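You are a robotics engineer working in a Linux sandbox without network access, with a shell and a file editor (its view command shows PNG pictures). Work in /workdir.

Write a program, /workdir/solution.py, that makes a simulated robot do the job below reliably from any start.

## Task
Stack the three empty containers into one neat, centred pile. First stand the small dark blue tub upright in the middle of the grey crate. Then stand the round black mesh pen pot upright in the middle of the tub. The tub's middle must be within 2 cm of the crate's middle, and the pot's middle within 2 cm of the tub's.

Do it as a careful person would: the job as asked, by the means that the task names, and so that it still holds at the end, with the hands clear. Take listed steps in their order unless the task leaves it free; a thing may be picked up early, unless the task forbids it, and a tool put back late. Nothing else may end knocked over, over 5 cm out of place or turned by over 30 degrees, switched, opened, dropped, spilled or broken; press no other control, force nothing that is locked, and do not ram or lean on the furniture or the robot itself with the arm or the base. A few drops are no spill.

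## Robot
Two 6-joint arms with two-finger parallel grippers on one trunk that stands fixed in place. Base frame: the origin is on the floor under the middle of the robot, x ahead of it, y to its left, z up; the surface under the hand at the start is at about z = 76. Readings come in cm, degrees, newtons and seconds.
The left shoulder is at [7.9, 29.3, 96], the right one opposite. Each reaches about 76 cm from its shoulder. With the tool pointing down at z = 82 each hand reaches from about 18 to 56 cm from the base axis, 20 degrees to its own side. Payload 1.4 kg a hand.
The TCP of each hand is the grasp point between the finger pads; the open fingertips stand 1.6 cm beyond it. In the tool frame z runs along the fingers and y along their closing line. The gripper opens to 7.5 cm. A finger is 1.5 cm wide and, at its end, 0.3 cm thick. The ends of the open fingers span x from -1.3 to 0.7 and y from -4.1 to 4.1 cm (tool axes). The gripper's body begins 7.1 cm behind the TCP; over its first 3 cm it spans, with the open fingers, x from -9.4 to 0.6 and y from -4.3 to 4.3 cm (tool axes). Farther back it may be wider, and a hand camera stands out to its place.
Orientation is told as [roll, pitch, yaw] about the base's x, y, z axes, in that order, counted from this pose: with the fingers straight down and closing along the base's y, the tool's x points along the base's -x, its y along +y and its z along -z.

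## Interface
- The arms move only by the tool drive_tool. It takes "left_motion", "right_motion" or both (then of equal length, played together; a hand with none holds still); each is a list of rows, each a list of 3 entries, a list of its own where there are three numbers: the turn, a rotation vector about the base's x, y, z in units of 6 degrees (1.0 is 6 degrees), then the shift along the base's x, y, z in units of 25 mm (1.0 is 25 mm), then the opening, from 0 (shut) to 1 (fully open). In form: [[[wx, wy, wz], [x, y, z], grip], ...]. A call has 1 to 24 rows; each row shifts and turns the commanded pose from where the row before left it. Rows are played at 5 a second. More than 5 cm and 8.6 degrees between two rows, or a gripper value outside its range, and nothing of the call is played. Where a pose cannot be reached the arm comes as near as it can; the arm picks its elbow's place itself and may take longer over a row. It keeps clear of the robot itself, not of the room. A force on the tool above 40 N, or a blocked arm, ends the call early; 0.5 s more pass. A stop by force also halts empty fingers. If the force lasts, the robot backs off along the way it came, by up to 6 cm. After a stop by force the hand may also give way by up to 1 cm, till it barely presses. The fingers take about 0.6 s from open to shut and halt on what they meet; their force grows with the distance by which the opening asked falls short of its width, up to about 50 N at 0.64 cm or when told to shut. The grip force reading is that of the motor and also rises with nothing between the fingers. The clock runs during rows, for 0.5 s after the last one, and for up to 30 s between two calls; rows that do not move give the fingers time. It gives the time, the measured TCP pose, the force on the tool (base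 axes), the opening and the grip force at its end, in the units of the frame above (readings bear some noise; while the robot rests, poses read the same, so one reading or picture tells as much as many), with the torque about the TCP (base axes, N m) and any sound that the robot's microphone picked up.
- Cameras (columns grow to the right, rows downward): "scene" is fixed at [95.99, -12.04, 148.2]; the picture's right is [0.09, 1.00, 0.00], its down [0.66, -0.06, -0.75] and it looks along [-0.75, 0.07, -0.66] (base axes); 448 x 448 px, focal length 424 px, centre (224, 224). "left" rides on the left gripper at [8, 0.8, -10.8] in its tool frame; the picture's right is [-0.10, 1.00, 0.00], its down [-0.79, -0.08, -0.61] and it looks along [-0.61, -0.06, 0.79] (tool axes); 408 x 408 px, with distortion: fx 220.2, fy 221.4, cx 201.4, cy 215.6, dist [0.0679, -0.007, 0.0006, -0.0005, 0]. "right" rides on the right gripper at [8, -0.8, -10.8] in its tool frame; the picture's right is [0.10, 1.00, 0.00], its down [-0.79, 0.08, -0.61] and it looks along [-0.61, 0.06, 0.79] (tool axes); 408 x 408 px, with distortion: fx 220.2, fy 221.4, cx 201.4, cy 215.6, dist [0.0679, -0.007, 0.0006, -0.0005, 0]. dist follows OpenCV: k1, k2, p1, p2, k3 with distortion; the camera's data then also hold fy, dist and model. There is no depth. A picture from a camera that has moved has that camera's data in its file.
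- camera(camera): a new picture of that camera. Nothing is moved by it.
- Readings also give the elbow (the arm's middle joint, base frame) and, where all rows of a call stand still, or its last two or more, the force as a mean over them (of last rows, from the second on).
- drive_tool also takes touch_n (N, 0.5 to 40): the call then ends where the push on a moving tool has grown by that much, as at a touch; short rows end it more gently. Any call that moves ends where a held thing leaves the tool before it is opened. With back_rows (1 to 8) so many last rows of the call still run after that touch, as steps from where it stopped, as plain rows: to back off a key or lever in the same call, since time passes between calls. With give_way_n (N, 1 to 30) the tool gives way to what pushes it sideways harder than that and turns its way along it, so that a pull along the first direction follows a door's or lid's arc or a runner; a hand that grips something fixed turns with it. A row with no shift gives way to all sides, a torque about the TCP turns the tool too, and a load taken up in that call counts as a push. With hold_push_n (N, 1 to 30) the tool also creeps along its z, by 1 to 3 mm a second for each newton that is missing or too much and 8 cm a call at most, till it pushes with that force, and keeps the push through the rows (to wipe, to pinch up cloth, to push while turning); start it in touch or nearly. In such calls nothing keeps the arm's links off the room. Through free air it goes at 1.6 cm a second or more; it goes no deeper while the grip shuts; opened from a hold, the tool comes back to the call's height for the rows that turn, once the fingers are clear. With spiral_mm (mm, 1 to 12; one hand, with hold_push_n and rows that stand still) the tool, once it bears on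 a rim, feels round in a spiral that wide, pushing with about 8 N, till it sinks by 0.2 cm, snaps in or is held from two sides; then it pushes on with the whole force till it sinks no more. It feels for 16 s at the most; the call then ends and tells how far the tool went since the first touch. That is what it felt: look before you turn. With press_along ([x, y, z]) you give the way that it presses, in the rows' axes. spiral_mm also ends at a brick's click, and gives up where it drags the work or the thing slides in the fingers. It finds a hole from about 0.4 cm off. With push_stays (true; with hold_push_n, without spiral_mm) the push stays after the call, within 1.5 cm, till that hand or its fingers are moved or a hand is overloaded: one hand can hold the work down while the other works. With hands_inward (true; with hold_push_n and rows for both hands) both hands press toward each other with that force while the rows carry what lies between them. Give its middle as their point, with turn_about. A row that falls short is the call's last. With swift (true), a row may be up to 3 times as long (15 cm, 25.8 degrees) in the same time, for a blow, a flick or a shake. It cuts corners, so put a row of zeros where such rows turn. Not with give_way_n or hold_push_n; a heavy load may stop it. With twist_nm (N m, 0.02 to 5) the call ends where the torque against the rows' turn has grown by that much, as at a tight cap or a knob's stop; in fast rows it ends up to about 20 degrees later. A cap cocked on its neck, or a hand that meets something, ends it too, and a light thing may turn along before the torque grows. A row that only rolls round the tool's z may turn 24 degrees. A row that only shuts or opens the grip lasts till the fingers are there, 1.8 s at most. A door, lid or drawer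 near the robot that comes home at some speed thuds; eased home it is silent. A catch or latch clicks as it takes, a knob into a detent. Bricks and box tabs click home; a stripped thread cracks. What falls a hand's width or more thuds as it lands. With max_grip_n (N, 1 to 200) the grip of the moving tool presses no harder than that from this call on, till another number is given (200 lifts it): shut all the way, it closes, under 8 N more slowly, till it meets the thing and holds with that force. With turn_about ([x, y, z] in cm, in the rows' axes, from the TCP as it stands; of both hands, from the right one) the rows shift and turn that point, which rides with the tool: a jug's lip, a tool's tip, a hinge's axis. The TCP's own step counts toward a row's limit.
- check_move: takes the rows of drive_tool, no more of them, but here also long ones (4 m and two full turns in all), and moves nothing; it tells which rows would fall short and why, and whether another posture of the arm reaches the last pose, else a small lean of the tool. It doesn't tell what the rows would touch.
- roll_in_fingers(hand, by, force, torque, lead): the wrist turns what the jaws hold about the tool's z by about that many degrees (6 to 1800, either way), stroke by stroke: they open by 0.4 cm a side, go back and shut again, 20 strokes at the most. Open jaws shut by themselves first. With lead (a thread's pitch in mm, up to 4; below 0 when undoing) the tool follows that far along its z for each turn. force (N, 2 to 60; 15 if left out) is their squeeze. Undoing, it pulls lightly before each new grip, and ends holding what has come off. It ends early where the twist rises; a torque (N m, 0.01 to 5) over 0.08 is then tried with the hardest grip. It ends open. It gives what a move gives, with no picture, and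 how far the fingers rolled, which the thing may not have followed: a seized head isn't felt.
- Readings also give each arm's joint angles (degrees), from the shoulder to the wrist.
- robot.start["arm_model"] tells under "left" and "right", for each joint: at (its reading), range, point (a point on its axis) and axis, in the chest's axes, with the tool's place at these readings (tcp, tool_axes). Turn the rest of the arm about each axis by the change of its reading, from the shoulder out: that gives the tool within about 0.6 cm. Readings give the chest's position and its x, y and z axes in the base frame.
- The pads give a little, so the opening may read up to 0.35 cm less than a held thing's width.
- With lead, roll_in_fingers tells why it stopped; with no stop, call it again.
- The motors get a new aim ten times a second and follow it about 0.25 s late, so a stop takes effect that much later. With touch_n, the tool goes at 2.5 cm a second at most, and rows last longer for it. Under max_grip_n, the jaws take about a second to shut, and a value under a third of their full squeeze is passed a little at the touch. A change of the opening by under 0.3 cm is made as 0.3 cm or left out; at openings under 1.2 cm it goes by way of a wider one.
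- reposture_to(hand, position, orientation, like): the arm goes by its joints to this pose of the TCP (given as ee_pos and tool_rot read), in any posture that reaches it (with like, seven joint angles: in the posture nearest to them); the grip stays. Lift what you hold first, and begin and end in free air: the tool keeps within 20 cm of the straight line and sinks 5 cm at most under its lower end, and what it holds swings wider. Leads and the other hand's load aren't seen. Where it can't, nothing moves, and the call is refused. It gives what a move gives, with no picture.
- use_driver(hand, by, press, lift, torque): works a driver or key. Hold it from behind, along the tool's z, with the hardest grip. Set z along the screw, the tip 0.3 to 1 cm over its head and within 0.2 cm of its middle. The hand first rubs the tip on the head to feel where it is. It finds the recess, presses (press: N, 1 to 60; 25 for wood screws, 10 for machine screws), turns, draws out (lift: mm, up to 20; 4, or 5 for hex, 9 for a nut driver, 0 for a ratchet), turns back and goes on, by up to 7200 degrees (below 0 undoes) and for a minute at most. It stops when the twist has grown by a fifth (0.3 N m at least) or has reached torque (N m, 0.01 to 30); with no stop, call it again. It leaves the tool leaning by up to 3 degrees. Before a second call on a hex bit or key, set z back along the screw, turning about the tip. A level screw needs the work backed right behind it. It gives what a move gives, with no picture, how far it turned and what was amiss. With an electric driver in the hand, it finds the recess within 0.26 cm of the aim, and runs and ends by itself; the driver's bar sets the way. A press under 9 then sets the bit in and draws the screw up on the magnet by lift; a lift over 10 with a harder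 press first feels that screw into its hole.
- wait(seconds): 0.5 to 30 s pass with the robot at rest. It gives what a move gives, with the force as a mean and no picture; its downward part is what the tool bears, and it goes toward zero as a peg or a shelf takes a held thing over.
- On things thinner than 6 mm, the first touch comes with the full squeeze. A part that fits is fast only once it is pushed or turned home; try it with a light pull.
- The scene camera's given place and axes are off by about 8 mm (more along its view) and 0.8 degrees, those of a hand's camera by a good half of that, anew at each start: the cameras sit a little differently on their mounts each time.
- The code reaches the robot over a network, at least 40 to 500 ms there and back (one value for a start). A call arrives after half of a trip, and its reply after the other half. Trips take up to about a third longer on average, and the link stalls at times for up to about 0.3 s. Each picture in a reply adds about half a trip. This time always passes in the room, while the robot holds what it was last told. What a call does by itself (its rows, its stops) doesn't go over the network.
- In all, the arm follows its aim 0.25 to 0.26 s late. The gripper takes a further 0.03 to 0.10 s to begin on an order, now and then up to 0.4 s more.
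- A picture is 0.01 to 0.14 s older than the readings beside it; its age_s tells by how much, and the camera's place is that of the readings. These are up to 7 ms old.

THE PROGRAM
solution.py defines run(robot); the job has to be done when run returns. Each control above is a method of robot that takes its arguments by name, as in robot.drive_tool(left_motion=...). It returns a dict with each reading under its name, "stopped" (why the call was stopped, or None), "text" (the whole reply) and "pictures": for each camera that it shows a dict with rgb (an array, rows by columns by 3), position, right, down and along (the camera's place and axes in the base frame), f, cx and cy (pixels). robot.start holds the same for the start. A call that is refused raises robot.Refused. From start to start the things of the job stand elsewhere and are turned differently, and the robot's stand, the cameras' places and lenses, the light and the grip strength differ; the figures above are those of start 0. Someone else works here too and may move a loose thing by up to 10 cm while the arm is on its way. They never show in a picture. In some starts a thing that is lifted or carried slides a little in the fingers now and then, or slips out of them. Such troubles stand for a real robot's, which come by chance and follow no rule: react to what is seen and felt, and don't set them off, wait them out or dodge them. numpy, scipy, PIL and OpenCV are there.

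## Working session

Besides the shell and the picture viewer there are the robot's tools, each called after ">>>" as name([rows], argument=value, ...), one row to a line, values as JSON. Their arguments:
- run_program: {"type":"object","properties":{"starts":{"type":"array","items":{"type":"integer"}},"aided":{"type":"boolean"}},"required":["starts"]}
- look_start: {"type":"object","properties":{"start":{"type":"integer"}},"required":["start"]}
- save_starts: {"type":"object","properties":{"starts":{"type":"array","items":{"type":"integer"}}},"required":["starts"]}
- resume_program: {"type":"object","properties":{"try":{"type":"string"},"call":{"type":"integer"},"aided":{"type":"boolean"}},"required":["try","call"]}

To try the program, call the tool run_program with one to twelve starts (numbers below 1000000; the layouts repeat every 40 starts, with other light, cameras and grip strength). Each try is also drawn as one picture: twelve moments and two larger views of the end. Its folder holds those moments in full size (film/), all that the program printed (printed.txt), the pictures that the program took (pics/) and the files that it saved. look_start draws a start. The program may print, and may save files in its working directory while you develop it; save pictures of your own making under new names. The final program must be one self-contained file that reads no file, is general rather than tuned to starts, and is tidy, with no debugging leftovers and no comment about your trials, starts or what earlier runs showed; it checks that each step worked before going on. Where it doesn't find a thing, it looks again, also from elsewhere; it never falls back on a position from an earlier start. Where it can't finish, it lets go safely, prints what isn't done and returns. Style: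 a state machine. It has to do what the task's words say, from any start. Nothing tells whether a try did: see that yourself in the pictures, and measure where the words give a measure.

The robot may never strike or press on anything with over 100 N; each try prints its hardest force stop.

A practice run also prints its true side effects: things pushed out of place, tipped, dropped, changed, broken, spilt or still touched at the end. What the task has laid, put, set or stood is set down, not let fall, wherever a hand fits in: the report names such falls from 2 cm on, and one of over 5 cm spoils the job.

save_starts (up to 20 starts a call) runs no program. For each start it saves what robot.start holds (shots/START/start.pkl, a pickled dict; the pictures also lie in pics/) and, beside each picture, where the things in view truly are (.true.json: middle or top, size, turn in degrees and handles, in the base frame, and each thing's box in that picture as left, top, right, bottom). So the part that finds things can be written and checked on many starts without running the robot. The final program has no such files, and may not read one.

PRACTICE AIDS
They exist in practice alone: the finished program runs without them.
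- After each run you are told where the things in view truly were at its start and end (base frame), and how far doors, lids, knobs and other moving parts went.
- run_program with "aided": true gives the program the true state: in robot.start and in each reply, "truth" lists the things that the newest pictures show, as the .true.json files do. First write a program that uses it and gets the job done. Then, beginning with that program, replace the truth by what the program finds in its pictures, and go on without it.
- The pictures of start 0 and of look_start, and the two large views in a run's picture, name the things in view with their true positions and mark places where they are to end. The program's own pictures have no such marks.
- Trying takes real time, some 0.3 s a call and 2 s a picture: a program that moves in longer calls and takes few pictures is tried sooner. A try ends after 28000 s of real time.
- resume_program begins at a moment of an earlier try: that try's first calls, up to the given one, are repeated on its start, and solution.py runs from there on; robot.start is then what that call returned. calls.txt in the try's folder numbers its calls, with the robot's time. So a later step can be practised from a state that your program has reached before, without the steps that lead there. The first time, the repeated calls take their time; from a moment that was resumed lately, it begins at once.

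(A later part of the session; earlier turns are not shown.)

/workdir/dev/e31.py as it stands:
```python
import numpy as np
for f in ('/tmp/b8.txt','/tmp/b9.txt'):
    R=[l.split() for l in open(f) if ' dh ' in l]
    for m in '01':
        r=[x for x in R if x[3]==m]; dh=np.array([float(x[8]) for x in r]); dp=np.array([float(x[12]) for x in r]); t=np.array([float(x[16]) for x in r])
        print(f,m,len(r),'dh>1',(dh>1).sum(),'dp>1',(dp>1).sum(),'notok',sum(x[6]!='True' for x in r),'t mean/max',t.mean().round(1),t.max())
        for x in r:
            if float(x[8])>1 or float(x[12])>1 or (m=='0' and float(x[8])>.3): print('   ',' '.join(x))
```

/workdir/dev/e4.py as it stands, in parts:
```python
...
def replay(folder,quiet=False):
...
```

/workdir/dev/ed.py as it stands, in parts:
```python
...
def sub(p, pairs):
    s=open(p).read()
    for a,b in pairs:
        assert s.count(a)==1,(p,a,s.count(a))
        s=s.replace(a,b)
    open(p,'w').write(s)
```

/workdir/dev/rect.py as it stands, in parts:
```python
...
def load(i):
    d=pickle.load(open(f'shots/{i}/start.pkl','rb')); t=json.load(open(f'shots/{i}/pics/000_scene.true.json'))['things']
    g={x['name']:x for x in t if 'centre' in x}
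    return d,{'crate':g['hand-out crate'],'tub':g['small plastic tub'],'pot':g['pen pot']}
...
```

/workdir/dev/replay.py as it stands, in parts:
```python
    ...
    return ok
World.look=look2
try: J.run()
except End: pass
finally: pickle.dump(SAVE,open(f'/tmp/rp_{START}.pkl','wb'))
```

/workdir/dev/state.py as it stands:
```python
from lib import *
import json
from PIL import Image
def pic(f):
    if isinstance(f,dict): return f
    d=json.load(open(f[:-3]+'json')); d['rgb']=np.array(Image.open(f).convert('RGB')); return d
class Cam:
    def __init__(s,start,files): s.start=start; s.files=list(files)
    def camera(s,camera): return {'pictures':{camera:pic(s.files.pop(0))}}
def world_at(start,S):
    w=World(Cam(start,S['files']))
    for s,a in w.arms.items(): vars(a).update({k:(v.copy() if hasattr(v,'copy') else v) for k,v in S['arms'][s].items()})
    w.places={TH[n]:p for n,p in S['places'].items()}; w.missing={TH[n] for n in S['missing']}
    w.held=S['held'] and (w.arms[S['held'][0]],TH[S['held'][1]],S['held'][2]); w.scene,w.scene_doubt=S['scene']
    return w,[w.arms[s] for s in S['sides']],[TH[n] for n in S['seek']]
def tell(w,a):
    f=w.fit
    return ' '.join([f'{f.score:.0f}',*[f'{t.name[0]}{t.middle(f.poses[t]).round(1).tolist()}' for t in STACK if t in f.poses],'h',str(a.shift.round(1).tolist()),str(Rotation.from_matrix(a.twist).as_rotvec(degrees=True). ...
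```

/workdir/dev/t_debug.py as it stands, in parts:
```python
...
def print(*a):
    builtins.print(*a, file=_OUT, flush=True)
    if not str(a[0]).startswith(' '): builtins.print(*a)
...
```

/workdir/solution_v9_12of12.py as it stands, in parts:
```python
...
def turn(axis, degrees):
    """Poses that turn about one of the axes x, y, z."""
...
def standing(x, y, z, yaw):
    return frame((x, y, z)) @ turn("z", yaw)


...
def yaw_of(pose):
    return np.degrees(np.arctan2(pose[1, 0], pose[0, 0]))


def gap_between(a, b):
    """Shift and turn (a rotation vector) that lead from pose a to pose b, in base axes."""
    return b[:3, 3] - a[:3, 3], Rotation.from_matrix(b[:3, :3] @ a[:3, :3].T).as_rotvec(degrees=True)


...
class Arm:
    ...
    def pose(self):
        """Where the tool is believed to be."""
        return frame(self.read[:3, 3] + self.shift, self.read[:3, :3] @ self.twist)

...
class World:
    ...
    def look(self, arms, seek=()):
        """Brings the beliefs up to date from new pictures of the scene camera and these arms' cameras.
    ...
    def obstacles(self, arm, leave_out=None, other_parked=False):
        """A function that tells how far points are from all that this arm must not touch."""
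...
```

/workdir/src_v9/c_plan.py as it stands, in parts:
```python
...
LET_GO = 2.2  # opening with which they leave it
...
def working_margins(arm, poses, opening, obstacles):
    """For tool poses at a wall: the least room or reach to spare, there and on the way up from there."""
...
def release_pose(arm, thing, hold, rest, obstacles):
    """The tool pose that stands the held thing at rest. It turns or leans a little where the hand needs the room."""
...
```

```bash
cd /workdir && export OMP_NUM_THREADS=1 OPENBLAS_NUM_THREADS=1; pgrep -f e30.py; python dev/e31.py | grep -v '^    .* 1 [0-9]* ok'; timeout 500 python dev/replay.py 043_start1107 1107 400 2>&1 | cut -c1-330
```

```text
/tmp/b8.txt 0 118 dh>1 0 dp>1 0 notok 4 t mean/max 3.7 7.6
/tmp/b8.txt 1 118 dh>1 19 dp>1 5 notok 4 t mean/max 3.7 7.8
/tmp/b9.txt 0 118 dh>1 1 dp>1 0 notok 4 t mean/max 6.1 13.5
    1050 102 look_down_at 0 25 ok True dh 0.42 dt 0.88 dp 0.08 ds 14 t 10.5
    1054 120 approach 0 42 ok False dh 0.33 dt 0.58 dp 0.04 ds 1 t 1.7
    1063 041 look_down_at 0 48 ok False dh 1.08 dt 2.89 dp 0.04 ds 13 t 5.7
/tmp/b9.txt 1 118 dh>1 6 dp>1 1 notok 4 t mean/max 6.0 11.2
006 survey ['c', 't', 'p'] miss [] c[46.9, 3.5, 84.5]90 t[43.8, 34.5, 80.6]-180 p[38.2, -26.5, 80.9]0 h [0.2, 0.2, 0.1] [0.6, -4.2, -3.0] s:c 0.74/388 s:t 0.78/183 s:p 0.84/175 l:c 0.70/315 l:t 0.81/162 r:c 0.67/190 r:p 0.73/198 
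012 approach ['t'] miss [] c[46.9, 3.5, 84.5]90 t[43.9, 34.4, 80.6]-180 p[38.3, -26.5, 80.9]0 h [-0.5, 0.0, -0.8] [1.4, 2.3, 0.1] s:c 0.75/388 s:t 0.77/180 s:p 0.85/175 l:c 0.41/11 l:t 0.93/77 
016 approach ['t'] miss [] c[46.9, 3.5, 84.5]90 t[43.9, 34.4, 80.6]-180 p[38.3, -26.4, 80.9]0 h [-0.5, 0.0, -0.8] [1.3, 2.4, -0.0] s:c 0.75/388 s:t 0.75/163 s:p 0.85/175 l:c 0.33/10 l:t 0.94/77 
020 grasp ['t'] miss [] c[46.9, 3.4, 84.5]90 t[43.9, 34.4, 80.6]-179 p[38.3, -26.5, 80.9]0 h [-0.4, 0.1, -0.7] [1.4, 2.1, -0.4] s:c 0.75/388 s:t 0.72/143 s:p 0.85/175 l:c 0.02/8 l:t 0.28/107 
025 look_at_load [] miss [] c[47.0, 3.4, 84.5]90 t[42.9, 34.3, 82.5]-179 p[38.4, -26.5, 80.9]0 h [-0.5, 0.2, -0.9] [1.2, 1.6, 0.1] s:c 0.75/388 s:t 0.75/148 s:p 0.85/175 l:c 0.01/5 l:t 0.44/63 ('hold', [0.6, -0.1, -0.2, -0.2, -0.2, -0.2])
030 look_at_load ['c'] miss [] c[46.9, 3.3, 84.5]90 t[47.1, 11.0, 99.9]150 p[38.3, -26.6, 80.9]0 h [-0.3, 0.8, -1.4] [0.2, 2.6, 0.8] s:c 0.73/349 s:t 0.69/144 s:p 0.84/175 l:c 0.73/42 l:t 0.65/63 ('hold', [1.2, 0.3, -0.2, 0.2, -0.6, -0.2])
034 look_at_load [] miss [] c[46.9, 3.3, 84.5]90 t[47.4, 3.4, 85.2]91 p[38.3, -26.6, 80.9]0 h [0.2, 1.3, -1.0] [2.1, 1.0, -1.2] s:c 0.70/269 s:t 0.79/63 s:p 0.84/175 l:c 0.92/51 l:t 0.64/66 ('hold', [0.2, -0.2, 0.7, -0.2, -0.4, 0.1])
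040 look_at_load [] miss [] c[46.9, 3.3, 84.5]90 t[46.9, 3.4, 82.8]90 p[38.3, -26.6, 80.9]0 h [0.3, 1.4, -1.1] [2.5, 1.0, -1.4] s:c 0.70/259 s:t 0.83/57 s:p 0.84/175 l:c 0.91/58 l:t 0.59/66 ('hold', [0.1, -0.1, -0.1, -0.1, -0.0, 0.1])
046 look_at_load [] miss [] c[46.9, 3.3, 84.5]90 t[46.8, 3.1, 83.9]90 p[38.3, -26.6, 80.9]0 h [0.4, 1.4, -1.1] [2.5, 0.9, -1.4] s:c 0.70/265 s:t 0.76/62 s:p 0.84/175 l:c 0.93/54 l:t 0.64/66 ('hold', [-0.1, -0.0, 0.0, -0.0, -0.0, 0.1])
052 look_at_load [] miss [] c[46.9, 3.3, 84.5]90 t[46.8, 3.1, 82.5]90 p[38.3, -26.6, 80.9]0 h [0.3, 1.3, -1.1] [2.6, 1.0, -1.4] s:c 0.69/259 s:t 0.82/57 s:p 0.84/175 l:c 0.92/58 l:t 0.59/67 ('hold', [0.0, -0.0, -0.0, -0.1, -0.0, -0.0])
064 look_down_at ['c', 't'] miss [] c[47.0, 3.2, 84.5]90 t[46.6, 2.9, 81.8]91 p[38.3, -26.7, 80.9]0 h [-0.0, 1.1, -0.9] [0.7, 3.0, 0.8] s:c 0.75/318 s:t 0.55/130 s:p 0.84/174 l:c 0.76/314 l:t 0.68/186 l:p 0.84/46 
070 approach ['p'] miss [] c[46.9, 3.2, 84.5]90 t[46.7, 3.0, 81.8]91 p[34.1, -22.7, 80.9]0 h [0.4, 0.3, 0.4] [2.6, -2.5, -3.8] s:c 0.73/317 s:t 0.85/91 s:p 0.86/111 r:c 0.45/93 r:t 0.73/16 r:p 0.70/170 
073 approach ['p'] miss [] c[46.9, 3.2, 84.5]90 t[46.7, 3.0, 81.8]91 p[33.9, -22.8, 80.9]0 h [0.0, 0.1, 0.5] [0.6, -3.5, -4.0] s:c 0.74/318 s:t 0.86/91 s:p 0.89/114 r:c 0.38/115 r:t 0.63/22 r:p 0.58/194 
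077 approach ['p'] miss [] c[46.9, 3.2, 84.5]90 t[46.7, 3.0, 81.8]91 p[33.8, -22.9, 80.9]0 h [0.1, 0.2, 0.5] [0.4, -3.6, -4.4] s:c 0.74/317 s:t 0.86/91 s:p 0.87/95 r:c 0.28/56 r:p 0.63/190 
080 grasp ['p'] miss [] c[46.9, 3.2, 84.5]90 t[46.7, 2.9, 81.8]91 p[33.7, -23.0, 80.9]0 h [0.0, 0.3, 0.6] [0.5, -3.1, -5.3] s:c 0.74/318 s:t 0.86/91 s:p 0.88/47 r:c 0.31/37 r:p 0.67/162 
085 look_at_load [] miss [] c[46.9, 3.2, 84.5]90 t[46.7, 2.9, 81.8]91 p[33.1, -23.0, 83.7]0 h [0.2, 0.2, 0.4] [0.1, -2.8, -5.2] s:c 0.74/318 s:t 0.86/91 s:p 0.72/96 r:c 0.47/21 r:p 0.66/134 ('hold', [-0.2, 0.1, -0.2, -2.4, -0.0, 1.0])
090 look_at_load ['t'] miss [] c[46.9, 3.1, 84.5]90 t[46.7, 2.9, 81.8]90 p[46.5, 1.5, 95.0]12 h [0.1, 0.8, 0.6] [0.2, -3.2, -2.5] s:c 0.72/300 s:t 0.67/92 s:p 0.69/136 r:c 0.64/79 r:t 0.57/123 r:p 0.70/135 ('hold', [0.0, 0.5, 1.5, -0.7, -0.9, 0.2])
094 look_at_load [] miss [] c[46.8, 3.1, 84.5]90 t[46.8, 2.9, 81.8]90 p[46.2, 2.4, 85.3]15 h [0.1, 0.9, 0.5] [0.2, -2.2, -2.2] s:c 0.70/288 s:t 0.81/71 s:p 0.50/90 r:c 0.79/40 r:t 0.61/111 r:p 0.58/134 ('hold', [0.1, -0.6, -0.1, -0.1, -0.3, 0.0])
099 look_at_load [] miss [] c[46.9, 3.1, 84.5]90 t[46.7, 2.8, 81.8]90 p[46.7, 2.9, 83.1]6 h [-0.1, 0.9, 0.3] [-0.1, -3.6, -2.1] s:c 0.70/292 s:t 0.72/73 s:p 0.41/69 r:c 0.84/24 r:t 0.71/98 r:p 0.54/132 ('hold', [-0.0, -0.2, 0.2, 0.1, -0.5, -0.0])
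104 look_at_load [] miss [] c[46.9, 3.1, 84.5]90 t[46.7, 2.8, 81.8]91 p[46.9, 3.0, 84.4]16 h [-0.1, 0.9, 0.4] [0.6, -3.3, -2.3] s:c 0.70/286 s:t 0.78/70 s:p 0.50/78 r:c 0.76/25 r:t 0.78/67 r:p 0.55/135 ('hold', [0.1, -0.3, -0.1, -0.1, 0.1, 0.0])
109 look_at_load [] miss [] c[47.0, 3.1, 84.5]90 t[46.7, 2.8, 81.8]90 p[46.5, 3.0, 83.7]1 h [-0.2, 1.0, 0.3] [-0.5, -3.9, -2.2] s:c 0.70/294 s:t 0.73/76 s:p 0.48/78 r:c 0.78/21 r:t 0.72/104 r:p 0.52/123 ('hold', [-0.0, 0.1, 0.1, -0.0, 0.0, -0.0])
align: the hand does not come to rest over the place
112 look_at_load ['c', 't'] miss [] c[47.0, 3.1, 84.5]90 t[46.7, 2.8, 81.8]90 p[46.5, 3.0, 86.8]1 h [-0.3, 0.9, 0.2] [-0.8, -4.0, -2.3] s:c 0.71/294 s:t 0.68/92 s:p 0.60/99 r:c 0.65/45 r:t 0.68/116 r:p 0.60/137 ('hold', [-0.0, 0.3, 0.0, -0.0, 0.1, -0.0])
116 look_at_load [] miss [] c[46.9, 3.1, 84.5]90 t[46.7, 2.8, 81.8]90 p[46.8, 2.4, 85.7]15 h [-0.1, 0.8, 0.4] [0.3, -3.5, -2.0] s:c 0.70/288 s:t 0.78/74 s:p 0.61/87 r:c 0.66/41 r:t 0.76/73 r:p 0.57/136 ('hold', [-0.1, -0.1, -0.0, 0.3, -0.1, -0.1])
120 look_at_load [] miss [] c[46.9, 3.1, 84.5]90 t[46.7, 2.8, 81.8]90 p[46.7, 2.9, 83.7]1 h [-0.1, 0.9, 0.3] [-0.5, -3.9, -2.1] s:c 0.70/294 s:t 0.77/74 s:p 0.49/80 r:c 0.84/20 r:t 0.73/103 r:p 0.51/125 ('hold', [0.0, -0.2, -0.1, -0.1, -0.1, 0.0])
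124 look_at_load [] miss [] c[46.9, 3.1, 84.5]90 t[46.7, 2.8, 81.8]90 p[46.9, 2.8, 83.8]15 h [-0.1, 0.8, 0.3] [0.6, -3.9, -2.1] s:c 0.70/286 s:t 0.75/70 s:p 0.49/70 r:c 0.77/27 r:t 0.83/67 r:p 0.53/135 ('hold', [-0.0, 0.1, 0.0, 0.2, 0.0, -0.1])
135 look_down_at ['c', 't', 'p'] miss [] c[47.0, 3.0, 84.5]90 t[46.7, 2.8, 81.8]91 p[47.1, 3.2, 82.4]15 h [0.2, 1.1, 0.8] [0.4, -3.1, -2.8] s:c 0.73/318 s:t 0.65/115 s:p 0.71/137 r:c 0.65/295 r:t 0.71/203 r:p 0.53/175 
138 finish ['c', 't', 'p'] miss [] c[47.0, 3.2, 84.5]90 t[46.3, 2.8, 81.8]90 p[47.5, 3.3, 82.4]15 h [-0.6, -0.4, 1.3] [1.8, -3.9, -3.2] s:c 0.73/318 s:t 0.39/130 s:p 0.81/129 l:c 0.72/193 l:t 0.74/129 l:p 0.56/166 r:c 0.78/83 r:t 0.65/73 r:p 0.46/107 
144 approach ['p'] miss [] c[46.8, 3.1, 84.5]90 t[46.6, 2.8, 81.8]90 p[47.3, 3.3, 82.4]15 h [0.4, 1.1, -0.6] [0.3, 4.6, 0.7] s:c 0.72/292 s:t 0.75/78 s:p 0.71/134 l:c 0.74/61 l:t 0.79/92 l:p 0.62/194 
148 approach ['p'] miss [] c[46.9, 3.1, 84.5]90 t[46.7, 2.8, 81.8]90 p[47.2, 3.3, 82.4]15 h [0.2, 1.1, -0.7] [-0.0, 3.9, 0.9] s:c 0.74/293 s:t 0.76/74 s:p 0.68/107 l:c 0.81/56 l:t 0.66/148 l:p 0.59/182 
151 grasp ['p'] miss [] c[46.9, 3.1, 84.5]90 t[46.7, 2.8, 81.8]90 p[47.2, 3.3, 82.4]15 h [0.2, 1.0, -0.6] [0.0, 4.0, 1.1] s:c 0.73/295 s:t 0.77/65 s:p 0.65/53 l:c 0.77/38 l:t 0.72/122 l:p 0.55/160 
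156 look_at_load [] miss [] c[46.9, 3.1, 84.5]90 t[46.7, 2.8, 81.8]90 p[47.1, 3.5, 85.1]16 h [0.1, 1.0, -0.7] [0.2, 3.6, 1.0] s:c 0.73/296 s:t 0.74/69 s:p 0.72/77 l:c 0.82/57 l:t 0.69/130 l:p 0.67/124 ('hold', [-0.5, 0.6, -0.2, 1.9, -0.2, -0.5])
159 look_at_load [] miss [] c[46.9, 3.0, 84.5]90 t[46.7, 2.7, 81.8]90 p[46.7, 3.1, 85.6]1 h [0.3, 1.2, -0.7] [1.0, 3.8, 0.8] s:c 0.73/287 s:t 0.76/66 s:p 0.65/66 l:c 0.83/62 l:t 0.73/84 l:p 0.71/125 ('hold', [0.0, 0.3, 0.0, 0.4, -0.0, -0.1])
162 look_at_load [] miss [] c[46.9, 3.0, 84.5]90 t[46.6, 2.7, 81.8]91 p[46.7, 2.7, 83.8]-0 h [0.3, 1.3, -0.7] [1.1, 3.5, 0.9] s:c 0.72/286 s:t 0.61/76 s:p 0.66/42 l:c 0.83/54 l:t 0.62/116 l:p 0.63/121 ('hold', [0.0, 0.1, -0.1, -0.2, -0.1, 0.0])
171 look_down_at ['c', 't', 'p'] miss [] c[47.0, 3.0, 84.5]90 t[46.6, 2.7, 81.8]90 p[46.7, 2.5, 82.4]-0 h [0.3, 1.0, -0.9] [1.1, 3.5, 1.2] s:c 0.75/318 s:t 0.62/124 s:p 0.67/143 l:c 0.66/254 l:t 0.71/186 l:p 0.58/185 
174 finish ['c', 't', 'p'] miss [] c[47.0, 3.1, 84.5]90 t[46.3, 2.7, 81.8]90 p[47.1, 2.5, 82.4]-0 h [-0.7, -0.5, 1.3] [1.8, -4.0, -3.2] s:c 0.73/318 s:t 0.39/130 s:p 0.83/130 l:c 0.72/194 l:t 0.77/128 l:p 0.56/164 r:c 0.79/86 r:t 0.65/72 r:p 0.49/109 
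Done: the tub is 0.8 cm off the crate's middle, the pot 0.9 cm off the tub's.
```

```bash
cd /workdir && cat src/c_plan.py
```

```text
# ------------------------------------------------------------------ planning

STRADDLE = 3.6  # opening with which the fingers go down on both sides of a wall
LET_GO = 2.2  # opening with which they leave it
SADDLE = 6.9  # opening with which they rest on the sides of the lying pot
SLIDE_ROOM = 3.0  # extra room under a carried thing, should it slide in the fingers


def clearances(poses, balls, obstacles):
    """The room that each ball has at each tool pose."""
    return obstacles(moved(poses, balls[:, :3])) - balls[:, 3]


def plan_path(arm, goal, balls, obstacles):
    """A smooth path of tool poses that keeps clear and in reach, to the goal or, just out of reach, to a slight lean of it."""
    goal = frame(goal[:3, 3], arm.eased(arm.as_read(goal))[:3, :3] @ arm.twist)
    ends = np.array([tool_coords(arm.pose), tool_coords(goal)])
    scale = np.array([1, 1, 1, 2.5, 2.5, 5])

    def margins(coords):
        poses = tool_pose(coords)
        return clearances(poses, balls, obstacles), arm.spare_reach(poses)

    def spread(corners, spacing):
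        lengths = np.r_[0, np.cumsum(np.linalg.norm(np.diff(corners / scale, axis=0), axis=1) + 1e-6)]
        stops = np.linspace(0, lengths[-1], int(lengths[-1] / spacing) + 3)
        return np.transpose([np.interp(stops, lengths, column) for column in corners.T])

    def least_margin(path):
        room, spare = margins(spread(path, 0.4))
        return min(room.min(), spare.min() + 0.5)

    def cost(flat):
        inner = flat.reshape(-1, 6)
        nudges = np.vstack([np.zeros(6), 1e-3 * np.eye(6)])
        room, spare = margins((inner + nudges[:, None]) * scale)
        risk = 4 * (np.maximum(3.5 - room, 0) ** 4).sum(-1) ** 0.75 + 6 * np.maximum(2.5 - spare, 0) ** 2
        steps = np.diff(np.vstack([ends[0] / scale, inner, ends[1] / scale]), axis=0)
        slope = 2 * (steps[:-1] - steps[1:]) * 2 + (risk[1:] - risk[0]).T / 1e-3
        return 2 * (steps**2).sum() + risk[0].sum(), slope.ravel()

    room, spare = margins(ends)
    at_start, at_goal = np.minimum(room.min(-1), spare + 0.5)
    at_ends = min(at_start, at_goal, 3.0)
    best, best_margin = spread(ends, 2.5), least_margin(ends)
    lowest = (moved(tool_pose(ends), balls[:, :3])[..., 2] - balls[:, 3]).min(-1)
    top = TABLE_Z + CRATE.height
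    for height in (0, top + 3, top + 7) if best_margin < 2.7 else ():
        over = ends + np.maximum(height - lowest, 0)[:, None] * np.eye(6)[2]
        first = spread(np.array([ends[0], over[0], over[1], ends[1]]), 2.0)
        if margins(spread(first, 0.4))[0].min() < min(at_ends, 0.5) - 0.2 and height < top + 7:
            continue
        found = minimize(cost, (first[1:-1] / scale).ravel(), jac=True, method="L-BFGS-B", options={"maxiter": 80})
        path = np.vstack([ends[0], found.x.reshape(-1, 6) * scale, ends[1]])
        if least_margin(path) > best_margin - 0.1:
            best, best_margin = path, least_margin(path)
            if best_margin > at_ends - 0.3:
                break
    if best_margin < min(0.2, at_start - 0.3):
        raise Trouble(f"no clear way for the {arm.side} arm")
    return tool_pose(best[1:])


def wall_grips(thing, fallen):
    """Tool poses in the thing's frame that pinch its wall, and how poor a grip each is.

    A deep grip outlasts a slide, and one at the middle of a wall does not let the weight swing the thing.
    A fallen pot is also taken by grips that slant far from its axis, as deep as its round wall lets them go."""
    if thing is POT:
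        spots = [(bearing, thing.half[0] - 0.2, 0, 0) for bearing in range(0, 360, 10)]
    else:
        spots = [(bearing, thing.half[1], along, 0.4 * abs(along)) for bearing in (0, 180) for along in (-4, -2, -1, 0, 1, 2, 4)]
        spots += [(bearing, thing.half[0], 0, 0.7) for bearing in (90, 270)]
    if fallen:
        slants = [(min(2.2 + 0.06 * tilt, 2.6, 4 - 0.052 * tilt), tilt, 0.02 * abs(tilt - 20)) for tilt in range(-20, 71, 5)]
    else:
        slants = [(depth, tilt, cost + 0.006 * abs(tilt - 20))
                  for depth, cost in {2.6: 0, 1.9: 0.35, 1.2: 1.0}.items() for tilt in range(0, 46, 5)]
    pinches = []
    for depth, tilt, cost in slants:
        hand = turn("y", -tilt) @ frame(axes=TOOL_DOWN)
        sides = [moved(hand, side) for side in (Fingers.INNER[1:], Fingers.OUTER)]
        middle = np.mean([np.interp(0.7 * depth, side[:, 2], side[:, 0]) for side in sides])
        pinches += [(turn("z", facing) @ frame((-middle, 0, -depth)) @ hand, cost) for facing in (0, 180)]
    draft = turn("x", -np.degrees(np.arctan2(thing.taper, thing.height)))
    walls = [(turn("z", bearing) @ frame((along, out - thing.wall / 2, thing.height)) @ draft, cost)
             for bearing, out, along, cost in spots]
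    pairs = list(itertools.product(walls, pinches))
    return np.array([wall[0] @ pinch[0] for wall, pinch in pairs]), np.array([wall[1] + pinch[1] for wall, pinch in pairs])


def before_rim(thing, place, grip, height):
    """The tool pose of the grip, drawn back out of the thing's mouth: up to that height over its rim, or along the fingers."""
    if is_fallen(place):
        return place @ grip @ frame((0, 0, -height - 2))
    return place @ raised(grip, thing.height + height - grip[2, 3])


def working_margins(arm, poses, opening, obstacles):
    """For tool poses at a wall: the least room or reach to spare, there and on the way up from there."""
    balls, margins = hand_balls(opening), np.full(len(poses), 3.0)
    allowance = 0.8 * (np.arange(len(balls)) < TIP_BALLS)
    for height in (0, 3, 6):
        margins = np.minimum(margins, arm.spare_reach(raised(poses, height)) + 0.25 * height)
        usable = margins > 0
        room = (clearances(raised(poses[usable], height), balls, obstacles) + allowance).min(-1)
        margins[usable] = np.minimum(margins[usable], room)
    return margins


Transfer = namedtuple("Transfer", "merit margin arm thing grip base spot")


def plan_transfer(world, thing, base, spots):
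    """The best arm, grip and spot to carry the thing to. Spots are (pose, cost), in the frame of a base container if given."""
    place = world.places[thing]
    grips, costs = wall_grips(thing, is_fallen(place))
    camera_room = clearances(grips, hand_balls(STRADDLE)[-6:], thing.distance).min(-1) + 1
    options = []
    for arm in world.arms.values():
        obstacles, picks = world.obstacles(arm, leave_out=thing, other_parked=True), place @ grips
        at_pick = np.minimum(working_margins(arm, picks, STRADDLE, obstacles), camera_room)
        if is_fallen(place):
            at_pick = np.minimum(at_pick, working_margins(arm, before_rim(thing, place, grips, 5), STRADDLE, obstacles))
        usable = np.nonzero(at_pick >= min(at_pick.max(), 0.3))[0]
        failures = sum(np.linalg.norm((picks[usable] - pick) * (5, 5, 5, 1), axis=(1, 2)) < 3 for pick in arm.failed_picks)
        for spot, cost in spots:
            drops = world.places.get(base, np.eye(4)) @ spot @ grips[usable]
            margins = np.minimum(at_pick[usable], working_margins(arm, drops, LET_GO, obstacles))
            swing = np.linalg.norm(drops[:, :3, :3] - picks[usable, :3, :3], axis=(1, 2))
            merits = np.minimum(margins, 2.2) + 0.2 * margins - costs[usable] - cost - 0.1 * swing - 0.3 * failures
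            best = merits.argmax()
            options.append(Transfer(merits[best], margins[best], arm, thing, grips[usable[best]], base, spot))
    return max(options, key=lambda option: option.merit, default=None)


def table_spots(world, thing, home, yaws=(0,)):
    """Bare spots on the table near the thing's home, clear of the other containers and no nearer to the robot than they."""
    rims = {other: moved(place, other.balls[:, :3]) for other, place in {**world.places, thing: home}.items()}
    nearest = min(rim[:, 0].min() for rim in rims.values())
    spots = []
    for x, y in itertools.product((-5, -2.5, 0, 2.5), (-6, -3, 0, 3, 6)):
        spot, points = frame((x, y, 0)) @ home, rims[thing] + (x, y, 0)
        room = min(other.beside_wall(moved(np.linalg.inv(place), points)).min()
                   for other, place in world.places.items() if other is not thing)
        if room > 3 and points[:, 0].min() >= nearest and (x == y == 0 or world.bare_table(thing, spot)):
            spots += [(spot @ turn("z", yaw), 0.03 * np.hypot(x, y)) for yaw in yaws]
    return spots


def plan_drag(world, spots):
    """The arm, and the first and last pose of its open fingers astride the lying pot's body, for dragging the pot
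    round on the table so that it can be stood on one of the spots. None if no way is clear."""
    place, shares = world.places[POT], np.linspace(0, 1, 8)
    middle, bearing = POT.middle(place), np.degrees(np.arctan2(place[1, 2], place[0, 2]))
    goals = [middle] + [np.r_[spot[:2, 3], middle[2]] for spot, _ in spots[::len(spots) // 4 + 1]]
    goals += [(middle + goal) / 2 for goal in goals[1:] if np.linalg.norm(goal - middle) > 14]
    saddles = [(standing(*middle, bearing + facing) @ turn("x", roll) @ tool_pose([0, 0, 3.2, 0, -lean, 0]),
                0.01 * lean + 0.04 * abs(roll)) for facing in (0, 180) for roll in (-15, 0, 15) for lean in (0, 15, 30, 45)]
    best, to_beat = None, -np.inf
    for goal, swing in itertools.product(goals, range(-90, 91, 30)):
        motions = frame(middle + shares[:, None] * (goal - middle)) @ turn("z", shares * swing) @ frame(-middle)
        world.places[POT] = motions[-1] @ place
        merit = plan_transfer(world, POT, None, spots).merit - 0.004 * abs(swing) - 0.02 * np.linalg.norm(goal - middle)
        world.places[POT] = place
        passed = [point for point in middle + shares[:, None] * (goal - middle) if np.linalg.norm(point - middle) > 6]
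        merit -= 0.4 * sum(not world.bare_table(POT, standing(*point[:2], TABLE_Z, 0)) for point in passed)
        for arm, (saddle, cost) in itertools.product(world.arms.values(), saddles):
            obstacles, poses = world.obstacles(arm, leave_out=POT, other_parked=True), motions @ saddle
            points = moved(motions @ place, POT.balls[:, :3]) * (1, 1, 0) + (0, 0, middle[2])
            margin = min(working_margins(arm, poses, SADDLE, obstacles).min(), obstacles(points).min() + 1, 1.5)
            if margin > 0.3 and merit + margin - cost > to_beat:
                best, to_beat = (arm, poses[0], poses[-1]), merit + margin - cost
    return best


def release_pose(arm, thing, hold, rest, obstacles):
    """The tool pose that stands the held thing at rest. It turns or leans a little where the hand needs the room."""
    yaws, yaw_cost = (np.arange(-60, 61, 5), 0.004) if thing is POT else (np.arange(-15, 16, 3), 0.1)
    yaws, leans = (grid.ravel() for grid in np.meshgrid(yaws, np.arange(-24, 25, 2)))
    poses = rest @ turn("z", yaws) @ np.linalg.inv(hold) @ turn("y", leans)
    margins = working_margins(arm, poses, LET_GO, obstacles)
    return poses[(np.minimum(margins, 1.0) - yaw_cost * abs(yaws) - 0.07 * abs(leans)).argmax()]


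def lookout(arm, point):
    """A tool pose high above the table from which the hand's camera has the point in view."""
    offset = point[:2] - arm.base[:2]
    distance, yaw = np.linalg.norm(offset), np.degrees(np.arctan2(offset[1], offset[0]))
    poses = tool_pose([[*(arm.base[:2] + radius / distance * offset), 106, 0, -18, yaw]
                       for radius in np.linspace(max(distance - 7, 22), 22, 30)])
    return poses[np.argmax(arm.spare_reach(poses) > 2)]


def parking(arm):
    return tool_pose([28, 1.07 * arm.base[1], 107, 0, -18, 0])
```

```bash
cd /workdir && export OMP_NUM_THREADS=1 OPENBLAS_NUM_THREADS=1; PYTHONPATH=dev python - <<'EOF'
from ed import sub
sub('src/c_plan.py',[('''    """The tool pose that stands the held thing at rest. It turns or leans a little where the hand needs the room."""''',
'''    """The tool pose that stands the held thing at rest. It turns or leans a little where the hand needs the room.

    Among turns that are nearly as good, it keeps to the present one."""'''),
('''    return poses[(np.minimum(margins, 1.0) - yaw_cost * abs(yaws) - 0.07 * abs(leans)).argmax()]''',
'''    present = abs(yaws - yaw_of(np.linalg.inv(rest) @ arm.pose @ hold)) < 3
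    return poses[(np.minimum(margins, 1.0) + 0.2 * present - yaw_cost * abs(yaws) - 0.07 * abs(leans)).argmax()]''')])
EOF
cat > dev/e32.py <<'EOF'
from state import *
start=pickle.load(open('shots/1107/start.pkl','rb')); SV=pickle.load(open('/tmp/rp_1107.pkl','rb'))
for k in ('094','099','104','109','116','120','124'):
    w,arms,seek=world_at(start,SV[k]); w.look(arms,seek); arm,thing,hold=w.held
    for y0 in (-90,):
        rest=w.places[TUB]@standing(0,0,TUB.floor,y0); p=release_pose(arm,thing,hold,rest,w.obstacles(arm))
        print(k,'now %.0f'%yaw_of(arm.pose@hold),'goal %.0f'%yaw_of(p@hold),'margin %.2f'%working_margins(arm,p[None],LET_GO,w.obstacles(arm))[0])
EOF
(SRC=src_v9 python dev/e32.py > /tmp/o9.txt &); python dev/e32.py > /tmp/o10.txt; sleep 3; paste /tmp/o9.txt /tmp/o10.txt
```

```text
094 now 15 goal 0 margin 1.20	094 now 15 goal 15 margin 1.55
099 now 6 goal 1 margin 0.86	099 now 6 goal 6 margin 1.32
104 now 16 goal 1 margin 1.15	104 now 16 goal 1 margin 1.15
109 now 1 goal 0 margin 0.84	109 now 1 goal 0 margin 0.84
116 now 15 goal 0 margin 1.09	116 now 15 goal 0 margin 1.09
120 now 1 goal 6 margin 1.29	120 now 1 goal 0 margin 0.66
124 now 15 goal 6 margin 1.33	124 now 15 goal 16 margin 1.20
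```

```bash
cd /workdir && export OMP_NUM_THREADS=1 OPENBLAS_NUM_THREADS=1; python - <<'EOF'
s=open('dev/replay.py').read()
s=s.replace("World.look=look2","""World.look=look2
rp0=release_pose; RP=[]
def release_pose(arm,thing,hold,rest,obstacles):
    p=rp0(arm,thing,hold,rest,obstacles)
    if thing is POT:
        ys=np.arange(-60,61,5); m=working_margins(arm,rest@turn('z',ys)@np.linalg.inv(hold),LET_GO,obstacles)
        print('   rest %.0f now %.0f goal %.0f'%(yaw_of(rest),yaw_of(arm.pose@hold),yaw_of(p@hold)),'gap',[np.linalg.norm(g).round(1).item() for g in gap_between(arm.pose,p)],m[6:19].round(2).tolist())
    return p""")
open('dev/replay4.py','w').write(s)
EOF
SRC=src_v9 timeout 550 python dev/replay4.py 043_start1107 1107 126 2>&1 | cut -c1-200 | sed -n '/^085/,$p' | uniq
```

```text
085 look_at_load [] miss [] c[46.9, 3.2, 84.5]90 t[46.7, 2.9, 81.8]91 p[33.1, -23.0, 83.7]0 h [0.2, 0.2, 0.4] [0.1, -2.8, -5.2] s:c 0.74/318 s:t 0.86/91 s:p 0.72/96 r:c 0.47/21 r:p 0.66/134 ('hold', [
090 look_at_load ['t'] miss [] c[46.9, 3.1, 84.5]90 t[46.7, 2.9, 81.8]90 p[46.5, 1.5, 95.0]12 h [0.1, 0.8, 0.6] [0.2, -3.2, -2.5] s:c 0.72/300 s:t 0.67/92 s:p 0.69/136 r:c 0.64/79 r:t 0.57/123 r:p 0.7
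094 look_at_load [] miss [] c[46.8, 3.1, 84.5]90 t[46.8, 2.9, 81.8]90 p[46.2, 2.4, 85.3]15 h [0.1, 0.9, 0.5] [0.2, -2.2, -2.2] s:c 0.70/288 s:t 0.81/71 s:p 0.50/90 r:c 0.79/40 r:t 0.61/111 r:p 0.58/13
099 look_at_load [] miss [] c[46.9, 3.1, 84.5]90 t[46.7, 2.8, 81.8]90 p[46.7, 2.9, 83.1]6 h [-0.1, 0.9, 0.3] [-0.1, -3.6, -2.1] s:c 0.70/292 s:t 0.72/73 s:p 0.41/69 r:c 0.84/24 r:t 0.71/98 r:p 0.54/13
104 look_at_load [] miss [] c[46.9, 3.1, 84.5]90 t[46.7, 2.8, 81.8]91 p[46.9, 3.0, 84.4]16 h [-0.1, 0.9, 0.4] [0.6, -3.3, -2.3] s:c 0.70/286 s:t 0.78/70 s:p 0.50/78 r:c 0.76/25 r:t 0.78/67 r:p 0.55/13
109 look_at_load [] miss [] c[47.0, 3.1, 84.5]90 t[46.7, 2.8, 81.8]90 p[46.5, 3.0, 83.7]1 h [-0.2, 1.0, 0.3] [-0.5, -3.9, -2.2] s:c 0.70/294 s:t 0.73/76 s:p 0.48/78 r:c 0.78/21 r:t 0.72/104 r:p 0.52/1
align: the hand does not come to rest over the place
112 look_at_load ['c', 't'] miss [] c[47.0, 3.1, 84.5]90 t[46.7, 2.8, 81.8]90 p[46.5, 3.0, 86.8]1 h [-0.3, 0.9, 0.2] [-0.8, -4.0, -2.3] s:c 0.71/294 s:t 0.68/92 s:p 0.60/99 r:c 0.65/45 r:t 0.68/116 r:
116 look_at_load [] miss [] c[46.9, 3.1, 84.5]90 t[46.7, 2.8, 81.8]90 p[46.8, 2.4, 85.7]15 h [-0.1, 0.8, 0.4] [0.3, -3.5, -2.0] s:c 0.70/288 s:t 0.78/74 s:p 0.61/87 r:c 0.66/41 r:t 0.76/73 r:p 0.57/13
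120 look_at_load [] miss [] c[46.9, 3.1, 84.5]90 t[46.7, 2.8, 81.8]90 p[46.7, 2.9, 83.7]1 h [-0.1, 0.9, 0.3] [-0.5, -3.9, -2.1] s:c 0.70/294 s:t 0.77/74 s:p 0.49/80 r:c 0.84/20 r:t 0.73/103 r:p 0.51/1
124 look_at_load [] miss [] c[46.9, 3.1, 84.5]90 t[46.7, 2.8, 81.8]90 p[46.9, 2.8, 83.8]15 h [-0.1, 0.8, 0.3] [0.6, -3.9, -2.1] s:c 0.70/286 s:t 0.75/70 s:p 0.49/70 r:c 0.77/27 r:t 0.83/67 r:p 0.53/13
```

```bash
cd /workdir && export OMP_NUM_THREADS=1 OPENBLAS_NUM_THREADS=1; python - <<'EOF'
s=open('dev/replay4.py').read()
s=s.replace("    return p\n","    return p\nimport lib; lib.release_pose=release_pose\n")
open('dev/replay4.py','w').write(s)
EOF
(SRC=src timeout 550 python dev/replay4.py 043_start1107 1107 126 > /tmp/o10.txt 2>&1 &)
SRC=src_v9 timeout 550 python dev/replay4.py 043_start1107 1107 126 > /tmp/o9.txt 2>&1; sleep 10; for f in /tmp/o9.txt /tmp/o10.txt; do sed -n '/^085/,$p' $f | sed 's/ look_at_load.*//' | cut -c1-170 | uniq; echo; done
```

```text
085
   rest 16 now 0 goal 16 gap [30.2, 16.3] [-1.02, -0.66, -0.19, 0.37, 1.01, 1.74, 2.55, 2.47, 2.23, 2.02, 1.84, 1.7, 1.58]
090
   rest 15 now 12 goal 15 gap [12.3, 10.1] [-0.51, -0.21, 0.2, 0.7, 1.3, 1.98, 2.0, 1.84, 1.66, 1.45, 1.23, 1.0, 0.75]
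094
   rest 15 now 15 goal 15 gap [3.0, 0.7] [0.08, 0.36, 0.74, 1.2, 1.76, 1.67, 1.55, 1.41, 1.25, 1.07, 0.87, 0.66, 0.44]
099
   rest 15 now 6 goal 16 gap [0.9, 10.1] [0.32, 0.25, 0.18, 0.09, -0.01, -0.12, -0.24, -0.36, -0.49, -0.63, -0.77, -0.91, -1.06]
104
   rest 16 now 16 goal 6 gap [2.1, 10.3] [0.6, 0.56, 0.48, 0.38, 0.27, 0.14, 0.01, -0.13, -0.28, -0.44, -0.6, -0.76, -0.93]
109
   rest 15 now 1 goal 16 gap [1.6, 14.9] [0.24, 0.19, 0.14, 0.07, -0.01, -0.09, -0.19, -0.3, -0.41, -0.52, -0.65, -0.77, -0.9]
align: the hand does not come to rest over the place
112
   rest 15 now 1 goal 16 gap [4.5, 14.8] [0.16, 0.13, 0.09, 0.03, -0.03, -0.11, -0.2, -0.29, -0.4, -0.51, -0.62, -0.74, -0.87]
116
   rest 15 now 15 goal 5 gap [3.4, 9.5] [0.58, 0.51, 0.42, 0.32, 0.2, 0.07, -0.07, -0.21, -0.36, -0.52, -0.69, -0.85, -1.02]
120
   rest 15 now 1 goal 16 gap [1.6, 14.8] [0.1, 0.04, -0.03, -0.11, -0.2, -0.3, -0.4, -0.51, -0.63, -0.75, -0.87, -1.0, -1.12]
124
   rest 15 now 15 goal 16 gap [1.5, 1.6] [0.38, 0.28, 0.16, 0.03, -0.11, -0.25, -0.41, -0.57, -0.73, -0.9, -1.07, -1.25, -1.42]

085
   rest 16 now 0 goal 16 gap [30.2, 16.3] [-1.02, -0.66, -0.19, 0.37, 1.01, 1.74, 2.55, 2.47, 2.23, 2.02, 1.84, 1.7, 1.58]
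090
   rest 15 now 12 goal 10 gap [12.3, 9.5] [-0.51, -0.21, 0.2, 0.7, 1.3, 1.98, 2.0, 1.84, 1.66, 1.45, 1.23, 1.0, 0.75]
094
   rest 16 now 15 goal 16 gap [2.9, 0.7] [-0.06, 0.23, 0.61, 1.1, 1.67, 1.72, 1.58, 1.41, 1.23, 1.03, 0.81, 0.58, 0.34]
099
   rest 15 now 6 goal 6 gap [0.6, 0.8] [0.53, 0.53, 0.46, 0.38, 0.28, 0.17, 0.05, -0.07, -0.21, -0.36, -0.51, -0.67, -0.83]
104
   rest 16 now 16 goal 16 gap [2.0, 0.6] [0.56, 0.58, 0.5, 0.4, 0.29, 0.17, 0.04, -0.1, -0.25, -0.4, -0.56, -0.73, -0.9]
109 look_down_at ['c', 't', 'p'] miss [] c[46.9, 3.1, 84.5]90 t[46.7, 2.9, 81.8]91 p[47.0, 3.2, 82.4]16 h [0.0, 0.8, -0.3] [0.5, -3.0, -2.8] s:c 0.70/293 s:t 0.61/70 s:p 
Traceback (most recent call last):
  File "/workdir/dev/replay4.py", line 46, in <module>
    try: J.run()
         ~~~~~^^
  File "<string>", line 1098, in run
  File "<string>", line 1383, in finish
  File "/workdir/dev/replay4.py", line 32, in look2
    ok=look(w,arms,seek); f=w.fit; a=arms[-1]
  File "<string>", line 1017, in look
  File "<string>", line 911, in picture
  File "/workdir/dev/replay4.py", line 16, in camera
    f=s.files.pop(0); assert camera in f,(camera,f); s.shown.append(f)
                             ^^^^^^^^^^^
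AssertionError: ('left', 'runs/043_start1107/pics/113_right.png')
```

```bash
cd /workdir && export OMP_NUM_THREADS=1 OPENBLAS_NUM_THREADS=1; PYTHONPATH=dev python - <<'EOF'
from ed import sub
sub('src/c_plan.py',[('''    Among turns that are nearly as good, it keeps to the present one."""''',
'''    Close to its place, the thing keeps its present turn unless another is clearly better."""'''),
('''    present = abs(yaws - yaw_of(np.linalg.inv(rest) @ arm.pose @ hold)) < 3
''','''    place = np.linalg.inv(rest) @ arm.pose @ hold
    present = (abs(yaws - yaw_of(place)) < 3) & (np.linalg.norm(place[:3, 3]) < 6)
''')])
EOF
timeout 550 python dev/replay4.py 043_start1107 1107 106 2>&1 | sed -n '/^085/,$p' | sed 's/ look_at_load.*//' | cut -c1-170 | uniq
cat src/*.py > solution.py; python -c "import solution"; awk 'length>130' solution.py; python -m pyflakes solution.py 2>&1 | head -3; diff solution_v9_12of12.py solution.py; grep -n "open(\|pickle\|truth\|savez\|imwrite" solution.py
```

```text
085
   rest 16 now 0 goal 16 gap [30.2, 16.3] [-1.02, -0.66, -0.19, 0.37, 1.01, 1.74, 2.55, 2.47, 2.23, 2.02, 1.84, 1.7, 1.58]
090
   rest 15 now 12 goal 15 gap [12.3, 10.1] [-0.51, -0.21, 0.2, 0.7, 1.3, 1.98, 2.0, 1.84, 1.66, 1.45, 1.23, 1.0, 0.75]
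094
   rest 15 now 15 goal 15 gap [3.0, 0.7] [0.08, 0.36, 0.74, 1.2, 1.76, 1.67, 1.55, 1.41, 1.25, 1.07, 0.87, 0.66, 0.44]
099
   rest 15 now 6 goal 6 gap [0.7, 2.1] [0.32, 0.25, 0.18, 0.09, -0.01, -0.12, -0.24, -0.36, -0.49, -0.63, -0.77, -0.91, -1.06]
104
   rest 16 now 16 goal 16 gap [2.0, 0.6] [0.58, 0.56, 0.48, 0.38, 0.27, 0.14, 0.01, -0.13, -0.28, -0.44, -0.6, -0.77, -0.93]
python3.13: No module named pyflakes
621c621,623
<     """The tool pose that stands the held thing at rest. It turns or leans a little where the hand needs the room."""
---
>     """The tool pose that stands the held thing at rest. It turns or leans a little where the hand needs the room.
> 
>     Close to its place, the thing keeps its present turn unless another is clearly better."""
626c628,630
<     return poses[(np.minimum(margins, 1.0) - yaw_cost * abs(yaws) - 0.07 * abs(leans)).argmax()]
---
>     place = np.linalg.inv(rest) @ arm.pose @ hold
>     present = (abs(yaws - yaw_of(place)) < 3) & (np.linalg.norm(place[:3, 3]) < 6)
>     return poses[(np.minimum(margins, 1.0) + 0.2 * present - yaw_cost * abs(yaws) - 0.07 * abs(leans)).argmax()]
```

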